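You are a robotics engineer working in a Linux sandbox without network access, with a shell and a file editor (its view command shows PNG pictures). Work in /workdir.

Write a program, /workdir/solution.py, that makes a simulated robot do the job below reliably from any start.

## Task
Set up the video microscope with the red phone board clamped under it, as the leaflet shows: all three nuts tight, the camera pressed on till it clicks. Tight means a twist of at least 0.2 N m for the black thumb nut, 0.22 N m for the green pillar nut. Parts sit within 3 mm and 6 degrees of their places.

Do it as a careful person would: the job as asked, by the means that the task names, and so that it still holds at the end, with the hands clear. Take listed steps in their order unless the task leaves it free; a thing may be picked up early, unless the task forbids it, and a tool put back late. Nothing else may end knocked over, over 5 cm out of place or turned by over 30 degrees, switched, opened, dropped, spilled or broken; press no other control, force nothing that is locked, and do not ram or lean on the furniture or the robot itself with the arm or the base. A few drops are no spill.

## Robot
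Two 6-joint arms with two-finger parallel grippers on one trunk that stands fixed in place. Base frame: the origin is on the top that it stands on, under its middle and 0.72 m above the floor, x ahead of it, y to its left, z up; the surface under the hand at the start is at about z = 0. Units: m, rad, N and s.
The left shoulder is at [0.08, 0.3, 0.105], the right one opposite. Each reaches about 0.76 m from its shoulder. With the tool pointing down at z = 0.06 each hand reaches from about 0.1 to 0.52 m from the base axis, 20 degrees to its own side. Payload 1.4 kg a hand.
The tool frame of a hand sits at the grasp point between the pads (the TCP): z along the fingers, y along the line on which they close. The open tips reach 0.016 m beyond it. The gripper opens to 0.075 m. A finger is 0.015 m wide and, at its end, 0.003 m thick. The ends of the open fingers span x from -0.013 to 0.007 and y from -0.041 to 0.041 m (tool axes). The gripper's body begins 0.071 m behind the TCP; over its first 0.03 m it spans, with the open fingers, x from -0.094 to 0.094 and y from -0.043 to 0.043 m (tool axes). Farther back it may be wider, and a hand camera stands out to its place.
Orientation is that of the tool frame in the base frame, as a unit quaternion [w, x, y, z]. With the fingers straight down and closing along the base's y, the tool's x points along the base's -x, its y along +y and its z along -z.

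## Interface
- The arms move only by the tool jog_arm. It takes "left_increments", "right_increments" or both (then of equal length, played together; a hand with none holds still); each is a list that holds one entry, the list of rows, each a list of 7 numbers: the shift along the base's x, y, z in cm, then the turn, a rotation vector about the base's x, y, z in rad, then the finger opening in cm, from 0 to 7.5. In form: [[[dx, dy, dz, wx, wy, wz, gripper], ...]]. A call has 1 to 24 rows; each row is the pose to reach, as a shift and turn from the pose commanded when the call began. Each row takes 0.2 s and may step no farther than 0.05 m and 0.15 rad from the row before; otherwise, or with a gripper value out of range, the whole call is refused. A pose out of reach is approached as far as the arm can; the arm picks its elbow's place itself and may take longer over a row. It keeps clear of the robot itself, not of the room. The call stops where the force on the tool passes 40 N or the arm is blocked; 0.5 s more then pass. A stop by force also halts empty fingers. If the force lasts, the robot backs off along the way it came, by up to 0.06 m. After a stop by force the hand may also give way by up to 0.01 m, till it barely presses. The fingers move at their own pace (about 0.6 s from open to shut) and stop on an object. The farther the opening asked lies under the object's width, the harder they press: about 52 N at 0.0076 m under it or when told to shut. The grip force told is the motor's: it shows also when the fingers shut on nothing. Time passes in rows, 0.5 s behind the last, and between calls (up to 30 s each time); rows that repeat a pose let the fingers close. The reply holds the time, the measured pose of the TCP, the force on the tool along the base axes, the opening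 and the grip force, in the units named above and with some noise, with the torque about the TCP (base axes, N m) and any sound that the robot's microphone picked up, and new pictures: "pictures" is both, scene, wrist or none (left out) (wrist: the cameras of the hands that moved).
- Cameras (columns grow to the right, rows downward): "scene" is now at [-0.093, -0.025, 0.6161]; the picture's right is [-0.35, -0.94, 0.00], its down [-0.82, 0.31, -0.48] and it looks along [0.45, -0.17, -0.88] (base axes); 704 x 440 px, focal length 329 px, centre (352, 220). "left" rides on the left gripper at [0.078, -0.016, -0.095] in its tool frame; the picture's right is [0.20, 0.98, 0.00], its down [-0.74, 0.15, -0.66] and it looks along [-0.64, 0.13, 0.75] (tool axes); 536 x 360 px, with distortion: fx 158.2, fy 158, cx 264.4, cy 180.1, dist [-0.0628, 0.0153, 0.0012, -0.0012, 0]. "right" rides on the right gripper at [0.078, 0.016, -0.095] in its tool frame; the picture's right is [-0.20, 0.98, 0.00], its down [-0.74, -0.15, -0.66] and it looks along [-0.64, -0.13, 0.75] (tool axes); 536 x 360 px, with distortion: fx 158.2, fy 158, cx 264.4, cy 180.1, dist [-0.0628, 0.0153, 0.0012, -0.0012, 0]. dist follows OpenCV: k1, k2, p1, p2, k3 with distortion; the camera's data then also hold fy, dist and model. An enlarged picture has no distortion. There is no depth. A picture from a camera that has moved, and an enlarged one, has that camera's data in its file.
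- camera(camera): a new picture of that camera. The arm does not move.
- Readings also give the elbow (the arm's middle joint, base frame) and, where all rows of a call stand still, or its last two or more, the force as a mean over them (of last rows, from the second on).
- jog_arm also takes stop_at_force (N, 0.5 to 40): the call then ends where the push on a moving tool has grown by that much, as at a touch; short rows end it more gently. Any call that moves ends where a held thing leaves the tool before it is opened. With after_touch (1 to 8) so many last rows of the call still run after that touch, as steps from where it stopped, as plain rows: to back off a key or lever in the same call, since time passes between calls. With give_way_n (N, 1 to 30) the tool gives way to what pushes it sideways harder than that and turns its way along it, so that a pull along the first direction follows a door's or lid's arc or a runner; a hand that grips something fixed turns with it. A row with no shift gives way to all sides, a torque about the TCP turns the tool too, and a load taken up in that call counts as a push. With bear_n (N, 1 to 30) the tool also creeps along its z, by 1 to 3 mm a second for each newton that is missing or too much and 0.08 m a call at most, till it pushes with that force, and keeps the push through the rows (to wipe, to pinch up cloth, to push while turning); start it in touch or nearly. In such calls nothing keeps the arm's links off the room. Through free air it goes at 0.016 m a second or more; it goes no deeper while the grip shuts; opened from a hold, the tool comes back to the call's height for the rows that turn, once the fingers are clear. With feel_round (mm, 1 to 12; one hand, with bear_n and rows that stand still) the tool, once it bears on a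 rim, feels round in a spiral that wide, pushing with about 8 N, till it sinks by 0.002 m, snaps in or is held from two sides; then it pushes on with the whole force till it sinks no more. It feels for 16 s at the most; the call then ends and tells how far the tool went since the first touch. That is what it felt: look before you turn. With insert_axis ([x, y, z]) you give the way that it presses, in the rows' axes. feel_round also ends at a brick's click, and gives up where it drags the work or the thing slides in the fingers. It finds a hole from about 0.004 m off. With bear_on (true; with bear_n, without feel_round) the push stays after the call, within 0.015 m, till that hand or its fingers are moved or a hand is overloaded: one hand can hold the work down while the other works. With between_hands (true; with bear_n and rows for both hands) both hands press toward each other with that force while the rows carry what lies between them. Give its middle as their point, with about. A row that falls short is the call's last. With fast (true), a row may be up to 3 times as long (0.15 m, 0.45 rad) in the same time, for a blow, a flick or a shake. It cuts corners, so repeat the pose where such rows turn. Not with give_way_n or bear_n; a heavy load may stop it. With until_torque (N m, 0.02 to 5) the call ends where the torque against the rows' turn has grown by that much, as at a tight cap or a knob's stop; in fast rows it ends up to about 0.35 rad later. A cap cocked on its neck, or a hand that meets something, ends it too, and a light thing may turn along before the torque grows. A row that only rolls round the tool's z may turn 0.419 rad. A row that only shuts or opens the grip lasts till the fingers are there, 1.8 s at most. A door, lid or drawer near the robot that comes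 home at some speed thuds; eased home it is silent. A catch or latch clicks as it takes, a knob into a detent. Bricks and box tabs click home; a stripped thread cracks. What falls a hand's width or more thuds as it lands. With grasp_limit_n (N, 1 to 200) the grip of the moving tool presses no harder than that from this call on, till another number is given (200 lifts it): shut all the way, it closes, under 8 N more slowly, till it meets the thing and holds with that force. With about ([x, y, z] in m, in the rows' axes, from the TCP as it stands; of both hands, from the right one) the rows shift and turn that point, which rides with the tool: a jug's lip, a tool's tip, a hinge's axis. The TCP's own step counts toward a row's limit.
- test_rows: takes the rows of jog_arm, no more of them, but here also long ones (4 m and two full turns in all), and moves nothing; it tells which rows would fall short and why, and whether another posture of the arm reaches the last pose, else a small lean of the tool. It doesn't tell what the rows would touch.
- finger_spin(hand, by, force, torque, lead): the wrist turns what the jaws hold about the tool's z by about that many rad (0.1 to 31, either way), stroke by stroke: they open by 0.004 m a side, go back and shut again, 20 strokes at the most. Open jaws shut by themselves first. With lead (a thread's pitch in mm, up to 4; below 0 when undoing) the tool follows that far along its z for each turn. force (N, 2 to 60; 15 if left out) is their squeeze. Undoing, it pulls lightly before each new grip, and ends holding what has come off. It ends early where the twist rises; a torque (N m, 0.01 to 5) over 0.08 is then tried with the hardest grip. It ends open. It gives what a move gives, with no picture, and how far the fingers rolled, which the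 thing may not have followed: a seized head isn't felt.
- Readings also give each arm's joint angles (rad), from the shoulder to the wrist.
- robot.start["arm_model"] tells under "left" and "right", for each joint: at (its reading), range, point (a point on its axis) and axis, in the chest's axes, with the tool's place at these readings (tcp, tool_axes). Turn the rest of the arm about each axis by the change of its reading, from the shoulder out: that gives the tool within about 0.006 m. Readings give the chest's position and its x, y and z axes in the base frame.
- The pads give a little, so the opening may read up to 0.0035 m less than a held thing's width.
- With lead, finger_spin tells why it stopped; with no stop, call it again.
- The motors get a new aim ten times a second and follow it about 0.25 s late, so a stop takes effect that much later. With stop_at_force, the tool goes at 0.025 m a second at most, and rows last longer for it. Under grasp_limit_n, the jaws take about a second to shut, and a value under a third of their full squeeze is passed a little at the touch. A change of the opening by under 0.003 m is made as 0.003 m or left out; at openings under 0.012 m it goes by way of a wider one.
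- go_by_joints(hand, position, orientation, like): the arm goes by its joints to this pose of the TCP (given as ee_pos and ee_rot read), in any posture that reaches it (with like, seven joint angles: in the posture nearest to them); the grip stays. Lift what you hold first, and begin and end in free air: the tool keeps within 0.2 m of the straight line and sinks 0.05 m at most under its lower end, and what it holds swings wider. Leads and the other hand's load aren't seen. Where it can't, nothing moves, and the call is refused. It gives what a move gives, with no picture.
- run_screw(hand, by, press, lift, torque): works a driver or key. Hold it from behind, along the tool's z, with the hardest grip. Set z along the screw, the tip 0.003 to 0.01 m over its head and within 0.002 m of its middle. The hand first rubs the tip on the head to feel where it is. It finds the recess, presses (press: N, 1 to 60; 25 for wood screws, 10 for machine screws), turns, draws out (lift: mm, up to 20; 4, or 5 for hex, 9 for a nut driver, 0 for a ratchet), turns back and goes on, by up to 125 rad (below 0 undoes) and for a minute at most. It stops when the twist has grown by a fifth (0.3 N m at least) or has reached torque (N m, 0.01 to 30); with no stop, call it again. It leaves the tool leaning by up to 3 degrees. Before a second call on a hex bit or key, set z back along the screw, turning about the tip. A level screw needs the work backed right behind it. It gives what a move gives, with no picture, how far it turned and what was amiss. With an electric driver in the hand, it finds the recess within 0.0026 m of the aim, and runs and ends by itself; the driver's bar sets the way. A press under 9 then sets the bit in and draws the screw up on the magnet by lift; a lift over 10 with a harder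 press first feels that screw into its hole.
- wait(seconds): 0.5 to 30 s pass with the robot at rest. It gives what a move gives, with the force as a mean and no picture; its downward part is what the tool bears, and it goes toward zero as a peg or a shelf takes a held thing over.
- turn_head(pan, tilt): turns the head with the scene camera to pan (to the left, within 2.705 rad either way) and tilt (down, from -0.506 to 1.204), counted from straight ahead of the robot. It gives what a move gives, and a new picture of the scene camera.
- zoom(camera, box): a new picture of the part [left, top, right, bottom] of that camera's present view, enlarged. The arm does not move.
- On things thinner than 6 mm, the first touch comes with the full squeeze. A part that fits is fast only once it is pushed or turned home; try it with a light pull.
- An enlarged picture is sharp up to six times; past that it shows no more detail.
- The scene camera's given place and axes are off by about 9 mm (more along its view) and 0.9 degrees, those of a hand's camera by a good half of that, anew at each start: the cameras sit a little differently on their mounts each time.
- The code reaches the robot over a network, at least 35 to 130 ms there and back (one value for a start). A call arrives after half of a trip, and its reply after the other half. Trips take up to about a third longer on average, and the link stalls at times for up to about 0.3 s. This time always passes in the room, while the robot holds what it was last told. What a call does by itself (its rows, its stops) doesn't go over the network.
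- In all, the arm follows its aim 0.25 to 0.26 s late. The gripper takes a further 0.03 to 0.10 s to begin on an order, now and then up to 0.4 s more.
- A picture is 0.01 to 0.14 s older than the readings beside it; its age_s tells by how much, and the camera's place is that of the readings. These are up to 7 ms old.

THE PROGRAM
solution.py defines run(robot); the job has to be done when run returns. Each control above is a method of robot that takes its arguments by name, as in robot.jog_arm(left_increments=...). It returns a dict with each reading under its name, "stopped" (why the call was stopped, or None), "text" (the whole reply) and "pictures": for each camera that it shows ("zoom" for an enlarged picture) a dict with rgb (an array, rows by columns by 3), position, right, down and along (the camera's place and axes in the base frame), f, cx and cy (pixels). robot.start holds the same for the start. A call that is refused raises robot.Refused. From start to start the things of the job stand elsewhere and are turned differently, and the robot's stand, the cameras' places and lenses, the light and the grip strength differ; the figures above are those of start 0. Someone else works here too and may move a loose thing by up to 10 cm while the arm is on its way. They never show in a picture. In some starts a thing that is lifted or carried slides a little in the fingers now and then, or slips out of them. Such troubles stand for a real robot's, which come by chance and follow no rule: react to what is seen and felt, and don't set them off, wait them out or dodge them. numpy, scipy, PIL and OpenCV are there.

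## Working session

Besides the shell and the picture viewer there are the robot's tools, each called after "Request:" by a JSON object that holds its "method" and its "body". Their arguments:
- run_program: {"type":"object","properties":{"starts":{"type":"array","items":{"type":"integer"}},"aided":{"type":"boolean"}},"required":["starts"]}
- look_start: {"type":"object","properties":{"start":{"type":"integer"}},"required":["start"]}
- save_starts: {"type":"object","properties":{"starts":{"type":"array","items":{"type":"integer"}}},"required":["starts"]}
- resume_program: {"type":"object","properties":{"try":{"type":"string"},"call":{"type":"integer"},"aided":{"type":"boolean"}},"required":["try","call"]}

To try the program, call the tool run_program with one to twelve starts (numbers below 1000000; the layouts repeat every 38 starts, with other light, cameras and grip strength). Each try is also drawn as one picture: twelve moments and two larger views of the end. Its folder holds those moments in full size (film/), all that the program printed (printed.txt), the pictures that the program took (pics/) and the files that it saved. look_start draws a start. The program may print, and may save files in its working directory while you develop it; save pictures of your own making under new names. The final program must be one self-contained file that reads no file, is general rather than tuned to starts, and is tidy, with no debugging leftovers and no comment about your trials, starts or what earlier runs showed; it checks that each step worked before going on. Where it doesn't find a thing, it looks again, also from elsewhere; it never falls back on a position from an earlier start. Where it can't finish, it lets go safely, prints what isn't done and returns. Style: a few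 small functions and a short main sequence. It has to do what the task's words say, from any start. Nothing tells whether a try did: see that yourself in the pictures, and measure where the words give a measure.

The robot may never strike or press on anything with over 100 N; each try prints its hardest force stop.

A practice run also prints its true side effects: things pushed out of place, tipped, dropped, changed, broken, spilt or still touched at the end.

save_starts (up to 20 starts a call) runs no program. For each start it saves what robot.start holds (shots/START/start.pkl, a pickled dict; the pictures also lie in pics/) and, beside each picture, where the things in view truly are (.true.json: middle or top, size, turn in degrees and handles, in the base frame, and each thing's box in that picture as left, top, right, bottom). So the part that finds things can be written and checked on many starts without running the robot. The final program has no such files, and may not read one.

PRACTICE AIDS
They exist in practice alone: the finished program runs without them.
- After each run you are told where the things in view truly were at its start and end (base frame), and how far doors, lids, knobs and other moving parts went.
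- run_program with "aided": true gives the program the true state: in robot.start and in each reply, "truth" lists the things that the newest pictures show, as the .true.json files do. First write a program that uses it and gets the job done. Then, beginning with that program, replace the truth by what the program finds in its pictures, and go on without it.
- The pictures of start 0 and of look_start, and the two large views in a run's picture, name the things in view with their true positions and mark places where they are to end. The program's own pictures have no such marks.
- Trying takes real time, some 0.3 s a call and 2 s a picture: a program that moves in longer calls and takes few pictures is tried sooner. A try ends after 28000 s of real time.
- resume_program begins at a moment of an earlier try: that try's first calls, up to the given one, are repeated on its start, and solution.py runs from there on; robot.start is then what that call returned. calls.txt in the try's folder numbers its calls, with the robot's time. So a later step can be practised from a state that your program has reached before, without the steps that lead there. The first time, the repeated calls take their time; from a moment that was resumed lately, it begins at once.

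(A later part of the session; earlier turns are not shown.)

```bash
cd /workdir; cat dev/src/70_plan.py
```

```text
# ---------------------------------------------------------------- choosing a hand and a grasp

TILTS = np.radians([-60, -50, -40, -30, -20, -10, 0, 10, 20, 30, 40, 45, 50, 53, 56, 58, 62, 70])
PAD = np.array([(x, 0, z) for x in np.linspace(-7, 7, 8) for z in np.linspace(-8, TIP, 17)])
DIRECTIONS = unit(np.array([v for v in product(range(-10, 11), repeat=3) if max(map(abs, v)) == 10]))
STANDOFF = 32.0                                   # how far the hand stays back before and after a grasp


@dataclass(frozen=True)
class Pinch:
    """Where a part can be held: between faces that far apart across a level direction, with the tips down to low."""
    width: float
    low: float
    high: float
    across: float = 0.0
    at: tuple = (0.0, 0.0)
    cost: float = 0.0
    squeeze: float = FULL_SQUEEZE

    def tool(self, side, tilt):
        """The tool's pose in the part's frame; its fingers lean by tilt about the line on which they close.

        The hand's camera hangs lower than the tips of fingers that lean far, so these take the part higher up.
        """
        R = rz(self.across + side * PI / 2) @ ry(PI - tilt)
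        pad, low = PAD @ R.T, max(self.low, min(135 * (tilt - 0.9), self.high - 6))
        bottom = pad[:, 2].min()
        middle = pad[pad[:, 2] - bottom < self.high - low].mean(0)
        return pose((self.at[0] - middle[0], self.at[1] - middle[1], low - bottom), R)

    def lying(self, lie):
        """The pinch on the same spot of a part that lies so, in the table's axes; if it lies on one of the faces, on top and bottom."""
        across, (x, y, z) = lie[:3, :3] @ rz(self.across)[:, 0], apply(lie, (*self.at, (self.low + self.high) / 2))
        if lie[2, 2] > 0.7:
            yield self
        elif abs(across[2]) < 0.1:
            low, high = (z - 8, z + 2) if lie[2, 2] > -0.7 else (lie[2, 3] - self.high + 1, lie[2, 3] - self.low)
            yield replace(self, low=max(low, 0.6), high=high, across=math.atan2(across[1], across[0]), at=(x, y))
        elif abs(across[2]) > 0.99:
            (x, y, _), top = apply(lie, (*self.at, self.high / 2)), z + self.width / 2
            yield replace(self, width=self.high, low=top - 10, high=top, across=math.atan2(lie[1, 2], lie[0, 2]), at=(x, y))


@dataclass
class Seat:
    """Where a part belongs on a host.

    The part meets its guide entry mm higher, fits it closely from snug mm and may be let go below let_go mm.
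    A nut meets its thread at thread mm and needs that twist in N m. A short guide lets the part lean by give rad.
    """
    host: Thing
    local: np.ndarray
    entry: float
    snug: float
    let_go: float = 0.0
    thread: float = 0.0
    twist: float = 0.0
    click: bool = False
    give: float = 0.0

    @property
    def T(self):
        return self.host.T @ self.local

    def allow_for_play(self):
        """A host that sits on a long guide itself may have rocked on it."""
        if self.host.shape not in (STAND, CRADLE):
            self.host.loosen(spread((0.15, 0.15, 0.5), 0.015))


class Part(Thing):
    def __init__(self, belief, name, shape, symmetry, pinches, seat, rest=0.0):
        super().__init__(belief, name, shape, symmetry, rest)
        self.pinches, self.seat, self.loose = pinches, seat, bool(seat.twist or seat.click)
        self.failed, self.origin, self.in_reach = [], None, False

    @property
    def miss(self):
        """Its offset from its seat."""
        return self.T[:3, 3] - self.seat.T[:3, 3]

    @property
    def near_seat(self):
        return (self.seat.host.seated or self.seat.host.shape is STAND) and norm(self.miss[:2]) < 12 and self.miss[2] > -6 and self.upright

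    @property
    def engaged(self):
        """Whether it is well on its guide."""
        return self.near_seat and self.miss[2] < self.seat.snug - 3.2

    @property
    def home(self):
        """Whether it is on its seat; what lies between low guides must not ride on them."""
        miss, leniency = gap(self.seat.T, self.T), 0.4 * len(self.failed)
        if self.seat.snug > 6:
            return self.found and norm(miss[:3]) < 2.5 + leniency and norm(miss[3:]) < 0.08 + leniency / 30
        rise = (self.corners - apply(self.seat.T, self.shape.corners))[:, 2].max()
        return self.found and norm(miss[:3]) < 2.5 and norm(miss[3:]) < 0.08 and rise < 1.3 + leniency


@dataclass
class Plan:
    """One move of a part, from where it lies to its seat or to a stopover."""
    part: Part
    arm: Arm
    pinch: Pinch
    grasp: np.ndarray                             # the tool's pose in the part's frame
    cost: float
    skew: float = 0.0                             # by how much the closing fingers have to turn the part
    plumb: tuple = (0, 0, 1)                      # about this axis of its own
    pick_turn: np.ndarray = None                  # which of the part's like sides faces the hand, where it lies
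    seat_turn: np.ndarray = None                  # and on its seat
    drop: float = 0.0                             # how far above the seat the hand has to let go
    sweep: float = 0.0                            # how far it can turn a nut clockwise from there
    stopover: np.ndarray = None                   # where on the table the part is to go instead
    lean: float = 0.0                             # how far from upright it has to be let go there
    up: tuple = (0, 0, 1)                         # with this direction of its own upward

    @property
    def approach(self):
        """The tool's pose in the part's frame before the fingers close."""
        pivot = pose(apply(self.grasp, (0, 0, 6)))
        return pivot @ pose(R=rot(np.multiply(self.skew, self.plumb))) @ inv(pivot) @ self.grasp

    @property
    def opening(self):
        return min(self.pinch.width + 13 + 50 * abs(self.skew), WIDE_OPEN)

    @property
    def goal(self):
        return self.part.seat.T @ self.seat_turn

    @property
    def leaning(self):
        """The pose, in its upright frame, of the part as it leans on its lowest corner."""
        corners = self.part.shape.corners
        foot = corners[np.argmin(corners @ self.up)]
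        return pose(foot * (1, 1, 0), rot(self.lean * unit(np.cross(self.up, UP)))) @ pose(-foot)

    @property
    def retreat(self):
        """How far the hand has to draw back after letting go."""
        return STANDOFF + self.part.shape.radius * (self.lean > 0)

    @property
    def hand(self):
        """The middles, in the part's frame, and the radii of balls round the open hand."""
        balls = hand_balls(round(self.opening), -16 * SIDE[self.arm.hand])
        return apply(self.grasp, balls[:, :3]), padded(balls[:, 3])

    @property
    def fits(self):
        """Whether the open hand keeps clear of the part itself."""
        middles, radii = self.hand
        return (self.part.shape.distance(middles) > radii).all()

    def headroom(self, ups):
        """How far the open hand stays over the table when the part touches it with that direction of its own upward."""
        middles, radii = self.hand
        return (np.inner(ups, middles) - radii).min(-1) + 7 - np.inner(ups, self.part.shape.corners).min(-1)

    def like(self, other):
        return self.arm is other.arm and self.pinch == other.pinch and norm(gap(self.grasp, other.grasp)[3:]) < 0.2


def strain(bench, arm, poses, opening, without=()):
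    """A cost for taking the tool through these poses; infinite if it can't be done."""
    path = [arm.solve(T) for T in poses]
    if any(q is None for q in path):
        return np.inf
    room = bench.clearance(arm, [arm.joints(lifted(T, 2.0)) if T[2, 3] < 60 else q for T, q in zip(poses, path)], opening, without=without).min()
    leeway, stretch = min(arm.leeway(q) for q in path), min(q[2] for q in path)
    if room < bench.least_room:
        return np.inf
    cramp = max(0, 1 - room / 6) + max(0, 1 - leeway / 0.15) + max(0, 0.9 - stretch) + 6 * max(0, 0.6 - stretch)
    return cramp + 0.2 * abs(path[0][4]) + 0.05 * abs(path[0][5])


def in_sight(arm, q, points, bodies):
    """Which of the points these bodies do not hide from the hand's camera at those joint angles."""
    eye = (arm.tool(q) @ arm.camera.local)[:3, 3]
    return cast(bodies, eye, unit(points - eye))[0] > np.linalg.norm(points - eye, axis=1) - 1


def hidden(bench, plan, q, T):
    """Whether other things hide most of the part, at that pose, from the hand's camera at those joint angles."""
    return in_sight(plan.arm, q, apply(T, plan.part.shape.sketch), bench.scene(plan.part)).mean() < 0.45


def pick_cost(bench, plan, T, without=(), retreat=STANDOFF):
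    """A cost for taking the part from that pose, or for setting it down there."""
    arm, tool = plan.arm, T @ plan.approach
    if arm.solve(tool) is None:
        return np.inf
    poses = [backed(tool, back) for back in np.arange(0, retreat + 1, STANDOFF / 2)] + [arm.raised(tool, STANDOFF)]
    cost = strain(bench, arm, poses, plan.opening, without)
    return cost + 2.0 * (cost < np.inf and hidden(bench, plan, arm.joints(backed(tool, STANDOFF)), T))


def seat_cost(bench, plan, T):
    """A cost for setting the part down at T from above, and the height at which it has to be let go."""
    seat, tool, opening = plan.part.seat, lifted(T @ plan.grasp, max(-plan.pinch.low, 0)), plan.pinch.width + 8
    if plan.arm.solve(lifted(tool, seat.snug + 4)) is None:
        return np.inf, 0.0
    hover = [plan.arm.eased(lifted(tool, height), T[:3, 3] + UP * height) for height in (seat.entry + 6, seat.entry + 14)]
    entering = strain(bench, plan.arm, [lifted(tool, seat.snug + 4), *hover], opening, [plan.part])
    for drop in np.arange(0, seat.let_go + 0.1, 12) if entering < np.inf else ():
        low = lifted(tool, drop)
        back = plan.arm.scope(low, STANDOFF) if seat.give else STANDOFF
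        cost = strain(bench, plan.arm, [low, backed(low, back), lifted(tool, (drop + seat.entry) / 2)], opening, [plan.part])
        if cost < np.inf:
            return max(entering, cost) + 0.012 * drop + 0.03 * (STANDOFF - back), drop
    return np.inf, 0.0


def cheapest(plans):
    return sorted((plan for plan in plans if plan.cost < np.inf), key=lambda plan: plan.cost)


def grasps(bench, part, lie=np.eye(4)):
    """Ways to hold the part as it lies; straight down is liked best, and what went wrong before less."""
    upright, pinches = lie[2, 2] > 0.7, [lying for pinch in part.pinches for lying in pinch.lying(lie)]
    frame, sides = (np.eye(4), (1, -1)[:1 + part.symmetry % 2]) if upright else (inv(lie), (1, -1))
    plans = [Plan(part, arm, pinch, frame @ pinch.tool(side, tilt), pinch.cost + (0.5 * tilt if tilt > 0 else -2 * tilt))
             for arm, pinch, side, tilt in product(bench.arms, pinches, sides, TILTS)]
    return cheapest(replace(plan, cost=plan.cost + 0.6 * sum(map(plan.like, part.failed))) for plan in plans if plan.fits)


def seatings(bench, part):
    """All ways to hold the part that let a hand set it on its seat."""
    plans, turns = grasps(bench, part), part.turns()
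    turns += [pose(5 * UP, ry(-times * part.seat.give)) @ pose(-5 * UP) for times in (1, 1.5, 2) if part.seat.give]
    for plan in plans:
        costs, drops = np.array([seat_cost(bench, plan, part.seat.T @ turn) for turn in turns]).T
        costs += [0.5 * (math.acos(turn[2, 2]) / (part.seat.give or 1)) ** 2 for turn in turns]
        best, cost = costs.argmin(), costs.min()
        if part.seat.twist:
            cost, best, steps = min((costs[np.arange(k - n, k + 1)].mean() + 4 / n, k, n) for k in range(ROUND) for n in range(2, 9))
            plan.sweep = steps * 2 * PI / ROUND
        plan.seat_turn, plan.drop = turns[best], drops[best]
        plan.cost += cost
    return cheapest(plans)


def picks(bench, plans, count=1, without=()):
    """The best few of these plans for their part as it lies."""
    best = []
    for plan in plans:
        if len(best) == count and plan.cost > best[-1].cost:
            break
        part, ways = plan.part, []
        turns = part.turns()
        if part.reversible and not part.upright:
            turns += [pose((0, 0, part.shape.hi[2]), ry(PI)) @ turn for turn in turns]
        for skew in (0, 0.25, -0.25, 0.45, -0.45)[:1 if part.symmetry == ROUND and part.upright else 3 if part.rest else 5]:
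            if not ways:
                skewed = [replace(plan, skew=skew, plumb=(part.T @ turn)[2, :3], pick_turn=turn, cost=plan.cost + 6 * abs(skew)) for turn in turns]
                ways = cheapest(replace(way, cost=way.cost + pick_cost(bench, way, part.T @ way.pick_turn, without)) for way in skewed)
        best = cheapest(best + ways[:1])[:count]
    return best


@contextmanager
def foreseen(bench, part):
    """The bench as it will be when the part's turn has come."""
    earlier = {other: (other.parent, other.local, other.found) for other in bench.parts[:bench.parts.index(part)] if not other.seated}
    for other in earlier:
        other.parent, other.local, other.found = other.seat.host, other.seat.local, True
    yield
    for other, state in earlier.items():
        other.parent, other.local, other.found = state


def free_spots(bench, part, lie=np.eye(4)):
    """Poses for the part, lying so, on open table, the handiest first."""
    grid = np.stack(np.meshgrid(np.arange(0, 640, 10), np.arange(-600, 600, 10), 10.0, indexing='ij'), -1).reshape(-1, 3)
    fixed = bench.scene(part) + [(FOOT_ZONE, arm.foot) for arm in bench.arms] + [MAST]
    room = np.min([bench.clutter.distance(grid)] + [shape.distance(apply(inv(T), grid)) for shape, T in fixed], 0).reshape(64, 120)
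    places, spots = grid[(np.abs(grid[:, 0] - 320) < 200) & (np.abs(grid[:, 1]) < 480)] * (1, 1, 0), []
    for turn in np.arange(0, 2 * PI / (part.symmetry if abs(lie[2, 2]) > 0.7 else 1) - 0.01, PI / 6):
        T = pose(R=rz(turn)) @ pose(-apply(lie, part.shape.middle) * (1, 1, 0)) @ lie
        cells = np.round((places[:, None] + apply(T, part.shape.sketch) - grid[0]) / 10).astype(int)
        least = room[cells[..., 0], cells[..., 1]].min(1)
        merit = np.where(least > 17, np.minimum(least, 50) - 0.06 * np.linalg.norm(places - (280, 0, 0), axis=1), -np.inf)
        for _ in range(16):
            best = merit.argmax()
            spots.append((merit[best], pose(places[best]) @ T))
            merit[np.linalg.norm(places - places[best], axis=1) < 70] = -np.inf
    return [T for merit, T in sorted(spots, key=lambda spot: -spot[0]) if merit > -np.inf]


def setting_down(bench, plans, T):
    """The best of these plans for setting their part down at T."""
    part = plans[0].part
    ways = [replace(plan, seat_turn=turn @ plan.leaning, stopover=T) for plan in plans for turn in part.turns()[::max(part.symmetry // 8, 1)]]
    costs = [way.cost + pick_cost(bench, replace(way, skew=0), T @ way.seat_turn, [part], way.retreat) for way in ways]
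    return replace(ways[np.argmin(costs)], cost=min(costs))


def by_hand(bench, plans):
    return [[plan for plan in plans if plan.arm is arm] for arm in bench.arms]


def holds(bench, part):
    return grasps(bench, part, part.lie(part.T))


def best_stopover(bench, plans, spots, onward, most=np.inf):
    """One of the plans, made to end at the spot from which the onward plans cost least, and less than most."""
    firsts, best = [first for own in by_hand(bench, plans) for first in picks(bench, own, 6)], None
    if not firsts:
        return None
    part = firsts[0].part
    with foreseen(bench, part):
        costs = [min(setting_down(bench, onward, T).cost if onward else 9, 9) + k / len(spots) / 2 for k, T in enumerate(spots)]
    for k in np.argsort(costs):
        if costs[k] < most and norm(gap(part.T, spots[k]) * (1, 1, 1, 100, 100, 100 / part.symmetry)) > 40:
            first = setting_down(bench, firsts, spots[k])
            if (cost := costs[k] + first.cost * (2 if first.lean else 1 / 3)) < most:
                most, best = cost, first
    return best


def rightings(bench, part, spots):
    """Ways to hold a part that has fallen over, and to let it go at one of these spots as nearly upright as the table allows."""
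    plans = []
    for plan in holds(bench, part):
        headroom = plan.headroom(DIRECTIONS)
        for up in {tuple(max(DIRECTIONS[headroom > margin], key=UP.dot, default=-UP)) for margin in (6.5, 16)}:
            lean = math.acos(up[2])
            plans.append(replace(plan, up=up, lean=lean, cost=plan.cost / 2 + 3 * lean + bench.chance.uniform(0, 0.4)))
    return [plan for plan in cheapest(plans)[:150] if any(setting_down(bench, [plan], T).cost < np.inf for T in spots[:36])]


def stopover(bench, part, most=np.inf):
    """A plan to stand the part in a place from which it can be seated for less than most, or else in any handy place.

    A part that has fallen over and lies badly for standing it up is first laid down turned another way.
    """
    spots = free_spots(bench, part)
    with foreseen(bench, part):
        onward = [plan for own in by_hand(bench, [plan for plan in seatings(bench, part) if plan.headroom(UP) > 0]) for plan in own[:4]]
    if part.upright:
        return best_stopover(bench, holds(bench, part), spots, onward, most)
    plans = rightings(bench, part, spots)
    best = best_stopover(bench, plans, spots, onward, most)
    if not plans or most < np.inf or best and best.lean < plans[0].lean + 0.3:
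        return best
    onward = [replace(plan, up=UP, lean=0, cost=plan.cost - plans[0].cost) for plan in plans[:8]]
    return best_stopover(bench, holds(bench, part), free_spots(bench, part, part.lie(part.T)), onward, 4) or best


def hindrances(bench, part):
    """The fewest loose parts that have to go before a hand can get at this one."""
    others = [other for other in bench.parts if other.found and not other.seated and other is not part and other.shape is not BOARD]
    others = sorted((other for other in others if norm(other.middle - part.middle) < 300), key=lambda other: -other.shape.radius)
    for other in list(others):
        if picks(bench, holds(bench, part), without=[o for o in others if o is not other]):
            others.remove(other)
    return others if picks(bench, holds(bench, part), without=others) else []


def way_out(bench, part, depth=2):
    """A plan to move the part aside or, if it is hemmed in, one that is in its way."""
    plan = None if part.shape is BOARD and part.upright else stopover(bench, part)
    for other in hindrances(bench, part) if depth and not plan else ():
        plan = plan or way_out(bench, other, depth - 1)
    return plan


def shut_in(bench, part):
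    """Whether the part will be much harder to get at when its turn has come than it is now."""
    now = picks(bench, holds(bench, part))
    with foreseen(bench, part):
        then = picks(bench, holds(bench, part))
    return bool(now) and (not then or then[0].cost > now[0].cost + 0.6)


def next_move(bench, part):
    """A plan that gets the part onto its seat or nearer to that, or None."""
    plans = seatings(bench, part)
    if plans and part.loose and part.engaged:
        return replace(plans[0], pick_turn=pose(R=rz(yaw_of(plans[0].goal) - yaw_of(part.T))))
    for direct in picks(bench, plans, without=[part.seat.host] * (part.shape is BOARD)):
        awkward = direct.cost > plans[0].cost + 1.6 and part.shape is not BOARD
        return awkward and stopover(bench, part, direct.cost - 1.0) or direct
    return plans and way_out(bench, part)


def choose(bench, part):
    """The next move for this part, with less room to spare if need be. What the bracket would shut in is moved before it."""
    bench.least_room = LEAST_ROOMS[0]
    for later in bench.parts[bench.parts.index(part) + 1:] if part.shape is BRACKET else ():
        if later.found and not later.in_reach:
            later.in_reach = True
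            if shut_in(bench, later) and (plan := stopover(bench, later)):
                return plan
    for bench.least_room in LEAST_ROOMS:
        if plan := next_move(bench, part):
            return plan
    raise Hopeless(f'no hand can take the {part.name} to its place')


def add_kit(bench):
    """Enters the parts, in the order of the leaflet."""
    def part(name, shape, symmetry, pinches, host, place, entry, snug=None, turn=0.0, rest=0.0, **fastening):
        seat = Seat(host, pose(place, rz(turn)), entry, snug or entry, **fastening)
        return bench.add(Part(bench.belief, name, shape, symmetry, pinches, seat, rest))

    def on_pillar(name, shape, symmetry, pinches, z, give=0.0):
        return part(name, shape, symmetry, pinches, stand, (PILLAR_X, 0, z), PILLAR_TOP - z, 173 - z, let_go=max(155 - z, 0), give=give)

    def by_ring(width, high):
        return [Pinch(width, 2, high, across, (-PILLAR_X, 0), 1.2) for across in np.radians([45, 67, 90, 113, 135])]

    stand = bench.stand
    cradle = part('teal cradle', CRADLE, 2, [Pinch(56, 0.6, 5, 0, (0, y), abs(y) / 18, 12) for y in (0, 32, -32)], stand, (0, 0, 16.5), 4.5)
    part('red phone board', BOARD, 1, [Pinch(40, -3.2, 1.7)], cradle, (0, 0, 5), 2, rest=8)
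    sides = ('left', STUD_Y, 0), ('right', -STUD_Y, PI)
    for side, y, turn in sides:
        part(f'{side} gold clamp', CLAMP, 1, [Pinch(20, 1, 8), Pinch(49, 2, 8, PI / 2, (0, -0.5), 0.3)], stand, (0, y, 22.6), STUD_TOP - 22.6, turn=turn)
    for side, y, _ in sides:
        part(f'{side} thumb nut', THUMB_NUT, ROUND, [Pinch(26.2, 5, 15)], stand, (0, y, 30.4), 13.2, thread=6.5, twist=0.2)
    on_pillar('long spacer', LONG_SPACER, 4, [Pinch(30, 37, 55), Pinch(30, 10, 55)], 16)
    on_pillar('ring lamp', LAMP, 1, [Pinch(30, 4, 22, PI / 2), *by_ring(58, 16)], 71.4)
    on_pillar('orange spacer', SHORT_SPACER, 4, [Pinch(30, 3, 20)], 93.5)
    focus = on_pillar('focus arm', FOCUS_ARM, 1, [Pinch(30, 22, 40, PI / 2, (3, 0)), *by_ring(52, 18)], 113.5)
    by_arm = [Pinch(20.8, 2, 24, 0, (0, -y), y / 120) for y in (45, 85, 110, 132)]
    bracket = on_pillar('monitor bracket', BRACKET, 1, [Pinch(30, 2, 24), *by_arm], 153.8, 0.04)
    part('washer', WASHER, ROUND, [Pinch(32, 0.4, 5)], stand, (PILLAR_X, 0, 177.8), PILLAR_TOP - 177.8)
    part('green nut', PILLAR_NUT, ROUND, [Pinch(34.2, 5, 15)], stand, (PILLAR_X, 0, 181), 14, thread=8.0, twist=0.22)
    lens = part('zoom lens', LENS, ROUND, [Pinch(44, 44, 66)], focus, (-PILLAR_X, 0, -17), 35)
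    part('blue camera', CAMERA, ROUND, [Pinch(44, 8, 36)], lens, (0, 0, 75.5), 10.5, click=True)
    by_faces = [Pinch(14, low, 78, 0, (0, y), (y / 90) ** 2) for low, y in (*product((55, 24), (0, 35, -35)), (23, -43))]
    part('monitor', MONITOR, 1, by_faces, bracket, (0, -84.3, 6), 18, rest=4, let_go=11, give=0.07)
```

```bash
cd /workdir; cat dev/src/80_survey.py dev/src/25_search.py
```

```text
# ---------------------------------------------------------------- getting to know the bench

SURE, LIKELY, DOUBTFUL = 0.42, 0.33, 0.2          # merits of a sighting


def rise(arm):
    """Takes a hand from where it starts up and back over its own foot."""
    (x, y, _), path, T = arm.T[:3, 3], [], arm.T
    for height, tilt in ((135, 0.05), (175, 0.2), (220, 0.38), (290, 0.65)):
        start, T = T, pose((x, y, height), ry(PI - tilt))
        path += arm.along(T, start=start)
    arm.send(path)
    arm.swing(PARKED)


def mark(thing, surveys):
    for survey in surveys:
        survey.camera.recall(survey.view)
        survey.explain(thing.shape, thing.T)


def sight(bench, thing, survey):
    """The best fit of the thing in a wide view, with its merit and the way it lies; in doubt, that is upright."""
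    survey.camera.recall(survey.view)
    on_knob = thing.lies((0.7, 3.3))[1:] if thing.shape is FOCUS_ARM else []
    finds = [(*survey.find(thing, lie, bench.scene(thing) + survey.bodies), lie, survey) for lie in thing.lies() + on_knob]
    return max(finds, key=lambda find: find[0] * (1.12 if find is finds[0] else 1))


def sunk(bench, thing, T):
    """Whether the thing, at that pose, would be well inside another."""
    shape, level = thing.shape, np.abs(T[2, :3]) < 0.7
    inner = np.concatenate([shape.middle + (shape.points - shape.middle) * np.where(level, share, 1) for share in (0.3, 0.8)])
    return any(other.distance(apply(inv(U) @ T, inner)).min() < -0.5 for other, U in bench.scene(thing))


def repose(bench, thing, T, lie, eye):
    """Where on its line of sight a thing rests that was seen at T, and the doubt about that."""
    way = (eye - T[:3, 3]) / (eye - T[:3, 3])[2]
    level = levelled(pose(way * (lie[2, 3] - T[2, 3])) @ T, lie)
    aslant = norm(gap(level, T)[3:]) > 0.1
    if not (thing.dropped and (aslant or sunk(bench, thing, level))):
        return level, ON_TABLE
    T = pose(-way * apply(T, thing.shape.corners)[:, 2].min()) @ T if aslant else level
    while sunk(bench, thing, T):
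        T = pose(way / 2) @ T
    return T, spread((25, 25, 1.5), (0.05, 0.05, 0.2))


def adopt(bench, thing, fit, lie, survey):
    """Takes the thing to be where the fit says; if it is new, it and its holder are entered in the first surveys."""
    survey.camera.recall(survey.view)
    thing.put(None, *repose(bench, thing, fit.T, lie, survey.view.T[:3, 3]))
    thing.found = bench.learn(survey.camera, thing, fit)
    if not thing.mapped:
        for other in bench.surveys:
            other.camera.recall(other.view)
            if other is not survey and survey in bench.surveys:
                bench.see(other.view, other.camera, thing, least=0.6)
        thing.mapped = True
        mark(thing, bench.surveys)
        if thing.rest:
            holder = bench.add(Thing(bench.belief, 'holder', HOLDER if thing.shape is MONITOR else BLOCK, 2))
            holder.put(thing, lifted(thing.T, -thing.rest), spread(0.5, 0.005))
            holder.attach(None)
            holder.found = True
            mark(holder, bench.surveys)


def survey_table(bench):
    """Looks for the stand and all parts, the coloured and the large ones first, and maps what else stands about."""
    bench.surveys = [Survey(bench.head, bench.head.mosaic(pan, TABLE_GRID), bench.robot_bodies()) for pan in (0.5, -0.6)]
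    for thing in sorted(bench.things, key=lambda t: (t is not bench.stand, np.ptp(t.shape.solids[0].colour) < 60, -t.shape.radius)):
        merit, *find = max((sight(bench, thing, survey) for survey in bench.surveys), key=lambda find: find[0])
        if merit > SURE:
            adopt(bench, thing, *find)
    bench.clutter = Clutter(bench.surveys)


def see_fingers(bench, arm):
    """Learns how the hand's camera sits from a picture of the fingers."""
    jaws = bench.jaws
    jaws.shape = fingers(round(arm.width, 1))
    jaws.put(arm, arm.T, spread(0.1, 0.001))
    return bench.see(arm.camera.zoom(jaws.corners[jaws.shape.corners[:, 2] > -50]), arm.camera, jaws, least=0.35, others=[])


def outlooks(bench, arm, point, cost=norm, beside=(PARKED,)):
    """Joint angles, all in free air, at which the hand's camera has the point before it, sorted by a cost of the way from there to the camera."""
    choices = []
    for q in bench.chance.uniform((-1.7, -0.7, 0.6, -0.2, -0.9, -1.2), (1.7, 1.0, 2.2, 1.4, 0.9, 1.2), (12000, 6)):
        T = arm.tool(q)
        eye = T @ arm.camera.local
        x, y, z = apply(inv(eye), point)
        if 110 < T[2, 3] < 260 + 0.7 * point[2] and T[2, 2] < -0.4 and abs(x) < 0.7 * z and abs(y) < 0.45 * z and arm.nimble(q):
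            choices.append((cost(eye[:3, 3] - point), q))
    choices = (q for _, q in sorted(choices, key=lambda choice: choice[0]) if (arm.balls(q, WIDE_OPEN) @ (0, 0, 1, -1)).min() > 92)
    return list(islice((q for q in choices if bench.clearance(arm, [q], WIDE_OPEN, beside=beside)[0] > 36), 40))


def calibrate(bench):
    """Learns where the hands and cameras truly are, from unlike views of the stand and of the fingers."""
    bench.look(bench.head, [bench.stand])
    for arm in bench.arms:
        see_fingers(bench, arm)
        choices, visited = outlooks(bench, arm, bench.stand.middle), []
        for _ in choices[:4]:
            visited.append(max(choices, key=lambda q: min((norm(q - other) for other in visited), default=0)))
            if bench.visit(arm, visited[-1]):
                bench.look(arm.camera, [bench.stand])
                see_fingers(bench, arm)
    bench.clutter = Clutter(bench.surveys)


def peer(bench, interest):
    """A hand's view of the patch of table that is of most interest; what it shows is of no more interest after."""
    near = np.linalg.norm(TABLE_GRID[interest > 0, None] - TABLE_GRID[interest > 0], axis=2) < 70
    rows = np.flatnonzero(interest)[near[np.argmax(near @ interest[interest > 0])]]
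    points, options = TABLE_GRID[rows] + 5 * UP, []
    for arm in bench.arms:
        for q in outlooks(bench, arm, points.mean(0)):
            shown = in_sight(arm, q, points, bench.scene() + arm.bodies(q)[:1])
            options.append((shown @ interest[rows] / (300 + norm(arm.tool(q)[:3, 3] - points.mean(0))), arm, q, shown))
    interest[rows] /= 2
    if options:
        _, arm, q, shown = max(options, key=lambda option: option[0])
        interest[rows[shown]] = 0
        if bench.visit(arm, q, WIDE_OPEN):
            yield Survey(arm.camera, arm.camera.zoom(points, 50), bench.robot_bodies())


def wide_views(bench, place, interest):
    """Ever more views of the table: round that place, all over, behind the arms, and into the places that stay of interest."""
    head, way = bench.head, place - bench.head.T[:3, 3]
    near = TABLE_GRID[np.linalg.norm((TABLE_GRID - place)[:, :2], axis=1) < 150]
    for arm in bench.arms:
        if len(near) and arm.T[2, 3] < 300:
            yield Survey(arm.camera, arm.camera.zoom(near), bench.robot_bodies())
        bench.park(arm)
    for pan, points in ((math.atan2(way[1], way[0]), near), (0.7, TABLE_GRID), (-0.8, TABLE_GRID)):
        yield Survey(head, head.mosaic(pan, points), bench.robot_bodies())
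    for arm in bench.arms:
        behind = TABLE_GRID[(TABLE_GRID[:, 0] < 250) & (TABLE_GRID[:, 1] * SIDE[arm.hand] > 250)]
        for q in outlooks(bench, arm, np.array([300.0, 0, 0]))[:1]:
            if bench.visit(arm, q):
                yield Survey(head, head.mosaic(1.1 * SIDE[arm.hand], behind), bench.robot_bodies())
    for _ in range(10):
        if interest.any():
            yield from peer(bench, interest)


def clues(thing, survey, merit, fit):
    """How much each point of the table is worth a closer look: where the thing may show, or something else of its size does."""
    hints = list(zip(*survey.blots(thing.shape, 5.0)))
    hints += [(apply(fit.T, thing.shape.middle), 4 * merit)] if merit > DOUBTFUL else []
    return np.max([weight * (np.linalg.norm((TABLE_GRID - place)[:, :2], axis=1) < 30) for place, weight in hints + [(0, 0)]], 0)


def search(bench, thing, least=SURE):
    """Searches for a thing that was hidden, moved or dropped. What is hidden or doubtful gets a closer look."""
    place = thing.middle if thing.mapped else np.mean([other.middle for other in bench.things if other.found] or TABLE_GRID, 0)
    nearness = 1 / (1 + (np.linalg.norm((TABLE_GRID - place)[:, :2], axis=1) / (120 if thing.mapped else 400)) ** 2)
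    nearness *= (bench.clutter.distance(TABLE_GRID + 100 * UP) > 15) & (TABLE_GRID[:, 0] > 0)
    vacant = np.min([shape.distance(apply(inv(T), TABLE_GRID + 3 * UP)) for shape, T in bench.scene() + bench.robot_bodies()], 0) > 8
    interest, hinted = nearness * vacant, np.zeros(len(TABLE_GRID))
    for survey in wide_views(bench, place, interest):
        for other in bench.things:
            if other.found and other is not thing:
                mark(other, [survey])
        merit, fit, lie, _ = sight(bench, thing, survey)
        if merit > least:
            adopt(bench, thing, fit, lie, survey)
            bench.clutter = Clutter(bench.surveys)
            return True
        if survey.camera is bench.head:
            pixels = survey.view.project(TABLE_GRID)
            hinted = np.maximum(hinted, 8 * nearness * clues(thing, survey, merit, fit))
            interest[:] = np.maximum(interest * (~survey.view.inside(pixels) | survey.lookup(survey.covered | survey.robot, pixels)), hinted)
    return False


def find_again(bench, thing):
    """Searches again and again: from the second time as for a thing that has fallen, and at last less strictly."""
    for least in (SURE, SURE, LIKELY):
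        if search(bench, thing, least):
            return
        if thing.mapped:
            thing.lose()
    raise Hopeless(f'the {thing.name} is not to be found')


# ---------------------------------------------------------------- finding things by colour and outline

def tones(rgb):
    """Colours as two ratios and a brightness, all logarithmic."""
    red, green, blue = np.moveaxis(np.log(np.asarray(rgb, np.float32) + 15), -1, 0)
    return np.stack([red - green, blue - green, np.maximum(np.maximum(red, green), blue)], -1)


def likeness(seen, expected):
    """How well tones agree, from 0 to 1; shade and shine change a colour's depth more than its hue."""
    d, depth = seen - expected, np.hypot(expected[..., 0], expected[..., 1])
    width = 0.085 + 0.07 * (expected[..., 2] < 4.35)
    deeper = dots(d[..., :2], unit(expected[..., :2])) ** 2
    hue = (dots(d[..., :2], d[..., :2]) - deeper) / (width + 0.17 * depth) ** 2
    return np.exp(-0.5 * (hue + deeper / (width + 0.36 * depth) ** 2 + (d[..., 2] / 0.5) ** 2))


def is_mat(seen):
    d = seen - tones(TABLE_COLOUR)
    return (np.hypot(d[..., 0], d[..., 1]) < 0.075) & (d[..., 2] > -0.9) & (d[..., 2] < 0.4)


def mat_colour(colours):
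    """The colour that the mat has in this light and camera: the commonest one whose hue is near the usual."""
    colours = np.r_[[TABLE_COLOUR], colours]
    hues = (tones(colours) - tones(TABLE_COLOUR))[:, :2] + (0.01, 0.05)
    alike = cdist(hues[::4], hues) < 0.045
    return np.median(colours[alike[np.argmax(alike.sum(1) * np.exp(-dots(hues, hues)[::4] / 0.007))]], axis=0)


TABLE_GRID = np.array([(x, y, 0.0) for x in range(-60, 760, 20) for y in range(-900, 700, 20)])


class Survey:
    """A wide view of the table, and which of its pixels show the bare mat, the robot, or a thing already found."""

    def __init__(self, camera, view, robot_bodies):
        self.camera, self.view, self.bodies = camera, view, robot_bodies
        pixels = view.project(TABLE_GRID)
        mat = mat_colour(self.lookup(view.rgb, pixels[view.inside(pixels)]))
        self.rgb = cv2.transform(cv2.GaussianBlur(view.rgb, (0, 0), 1.0), np.diag(TABLE_COLOUR / mat))
        self.mat = np.concatenate([is_mat(tones(rows)) for rows in np.array_split(self.rgb, 12)])
        self.robot, self.covered = np.zeros_like(self.mat), np.zeros_like(self.mat)
        for shape, T in robot_bodies:
            for solid in shape.solids:
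                self.robot |= self.outline(solid, T, 3)
        _, labels, stats, _ = cv2.connectedComponentsWithStats(np.uint8(self.robot & ~self.mat))
        self.robot &= (stats[:, cv2.CC_STAT_AREA] > 0.02 * labels.size)[labels]          # a small patch beside a link is no part of it
        self.explained = self.robot & ~self.mat

    def outline(self, solid, T, margin):
        mask, corners = np.zeros(self.mat.shape, np.uint8), apply(T, solid.corners)
        corners = corners[(corners - self.view.T[:3, 3]) @ self.view.T[:3, 2] > 15]
        if len(corners):
            hull = cv2.convexHull(np.clip(self.view.project(corners), -20000, 20000).astype(np.int32))
            cv2.fillConvexPoly(mask, hull, 1)
            cv2.polylines(mask, [hull], True, 1, int(2 * margin * self.view.scale(corners.mean(0))) + 1)
        return mask > 0

    def explain(self, shape, T):
        for solid in shape.solids:
            mask = self.outline(solid, T, 4)
            self.covered |= mask
            self.explained[mask] |= likeness(tones(self.rgb[mask]), tones(0.85 * solid.colour)) > 0.1

    def lookup(self, image, pixels):
        at = np.clip(np.round(pixels).astype(int), 0, self.view.size - 1)
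        return image[at[..., 1], at[..., 0]]

    def blots(self, shape, height):
        """Places at that height of the patches that show neither the mat nor anything known, and how well their sizes suit the shape."""
        odd = cv2.morphologyEx(np.uint8(~(self.mat | self.covered | self.robot)), cv2.MORPH_OPEN, np.ones((5, 5)))
        _, _, stats, centres = cv2.connectedComponentsWithStats(odd)
        places = self.view.on_level(centres[1:], height)
        areas = stats[1:, cv2.CC_STAT_AREA] / np.array([self.view.scale(place) for place in places]) ** 2
        return places, np.exp(-np.log(areas / shape.radius ** 2 / 1.5) ** 2)

    def candidates(self, shape, lie, turns, most):
        """Places where the shape's colours fill the space over its footprint and the mat lies round it, the likeliest first."""
        middle, floor, cells = apply(lie, shape.middle), apply(lie, shape.corners)[:, 2].min(), int(1.3 * shape.radius / 3) + 4
        patch = np.stack(np.meshgrid(*[3.0 * np.arange(-cells, cells + 1)] * 2, [-3000]), -1).reshape(-1, 3)
        depth = cast([(shape, lie)], middle + 3000 * UP, unit(patch))[0].reshape(2 * cells + 1, -1)
        footprint = np.isfinite(depth)
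        height = np.median(middle[2] - floor + 3000 - depth[footprint])
        grid = np.stack(np.meshgrid(np.arange(-80, 800, 3.0), np.arange(-950, 750, 3.0), floor), -1)[:, :, 0]
        colours = {tuple(solid.colour) for solid in shape.solids if solid.radius > 0.3 * shape.radius} - {BRIGHT}
        like, mat, sighted = np.ones(grid.shape[:2], np.float32), np.zeros(grid.shape[:2], np.float32), False
        for share in (0.2, 0.5, 0.85) if height > 12 else (0.7,):
            pixels = self.view.project(grid + UP * share * height)
            seen, bare = tones(self.lookup(self.rgb, pixels)), self.lookup(self.mat, pixels)
            known = ~self.lookup(self.explained, pixels) & self.view.inside(pixels)
            alike = np.max([likeness(seen, tones(0.85 * np.array(colour))) for colour in colours], 0)
            like = np.where(known, np.minimum(like, ndimage.grey_closing(2 * alike * ~bare, 3)), like)
            mat, sighted = np.maximum(mat, np.where(known, bare, 0.4)), sighted | known
        away = 3 * ndimage.distance_transform_edt(~footprint) - 0.2 * height
        strength = np.zeros(like.shape)
        for turn in turns:
            inner, rim = (ndimage.rotate(mask / mask.sum(), -math.degrees(turn), reshape=False, order=1) for mask in (footprint, (away > 2) & (away < 11)))
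            filled, unseen = cv2.filter2D(like * sighted, -1, inner), cv2.filter2D(np.float32(~sighted), -1, inner)
            filled += np.minimum(0.4 * unseen, filled) - 0.7 * cv2.filter2D(like * sighted, -1, rim)
            strength = np.maximum(strength, filled * np.minimum(1.6 * cv2.filter2D(mat, -1, rim), 1))
        peaks = (strength == ndimage.maximum_filter(strength, int(shape.radius / 3) + 3)) & (strength > max(0.05, 0.3 * strength.max()))
        return grid[peaks][np.argsort(-strength[peaks])[:most]]

    def agreement(self, shape, T, shifts):
        """How much the picture looks like the shape at T, for each of these level shifts."""
        view, middle = self.view, apply(T, shape.middle)
        corners, rim = view.project(apply(T, shape.corners)), 5 * view.scale(middle)
        lo, hi = corners.min(0) - rim, corners.max(0) + rim
        step = math.sqrt(np.prod(hi - lo) / 400)
        pixels = np.stack(np.meshgrid(np.arange(lo[0], hi[0], step), np.arange(lo[1], hi[1], step)), -1)
        _, colour, owner = cast([(shape, T)], view.T[:3, 3], view.rays(pixels.reshape(-1, 2)))
        inside = (owner == 0).reshape(pixels.shape[:2])
        distance, nearest = ndimage.distance_transform_edt(~inside, return_indices=True)
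        used = distance <= max(rim / step, 1)
        expected, inside = tones(colour).reshape(*inside.shape, 3)[nearest[0], nearest[1]][used], inside[used]
        at = pixels[used] + (view.project(middle + shifts) - view.project(middle))[:, None]
        like = likeness(tones(self.lookup(self.rgb, at)), expected) * ~self.lookup(self.mat, at)
        like = np.where(self.lookup(self.explained, at) | ~view.inside(at, 0), 0.25, like)
        return like @ np.where(inside, 1 / max(inside.sum(), 1), -0.7 / max((~inside).sum(), 1))

    def find(self, thing, lie, others):
        """The best fit of a thing that lies so, turned any way, with its merit. What has fallen may lie aslant or on top of something."""
        shape, symmetry, aslant = thing.shape, thing.symmetry if abs(lie[2, 2]) > 0.7 else 1, 0.012 + 0.09 * thing.dropped
        reach = np.linspace(-1, 1, 9) * max(0.22 * shape.radius, 6)
        shifts = np.array([(x, y, 0) for x in reach for y in reach])
        turns = np.arange(0, 2 * PI / symmetry - 0.01, min(11 / shape.radius, 0.26))
        blots, suits = self.blots(shape, apply(lie, shape.middle)[2])
        guesses = []
        for place in (*self.candidates(shape, lie, turns, 14), *blots[np.argsort(-suits)[:min(3, (suits > 0.4).sum())]]):
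            for turn in turns:
                T = pose(R=rz(turn)) @ lie
                T[:2, 3] += (place - apply(T, shape.middle))[:2]
                agreement = self.agreement(shape, T, shifts)
                guesses.append((agreement.max(), pose(shifts[agreement.argmax()]) @ T))
        best, tried = (0.0, None), []
        for _, T in sorted(guesses, key=lambda guess: -guess[0]):
            if len(tried) < 6 and all(norm(gap(T, U) * (1, 1, 1, 0, 0, 30)) > 14 for U in tried):
                tried.append(T)
                T = pose(shifts[self.agreement(shape, T, shifts).argmax()]) @ T
                doubt = max(2.5, 0.04 * shape.radius)
                cov = spread((doubt, doubt, 2 + 6 * thing.dropped), (aslant, aslant, 0.07 if len(turns) > 1 else 0.001))
                fit = locate(self.view, shape, T, cov, others)
                merit = fit.score * self.agreement(shape, fit.T, np.zeros((1, 3)))[0] * (fit.count > 12)
                best = max(best, (merit, fit), key=lambda found: found[0])
        return best
```

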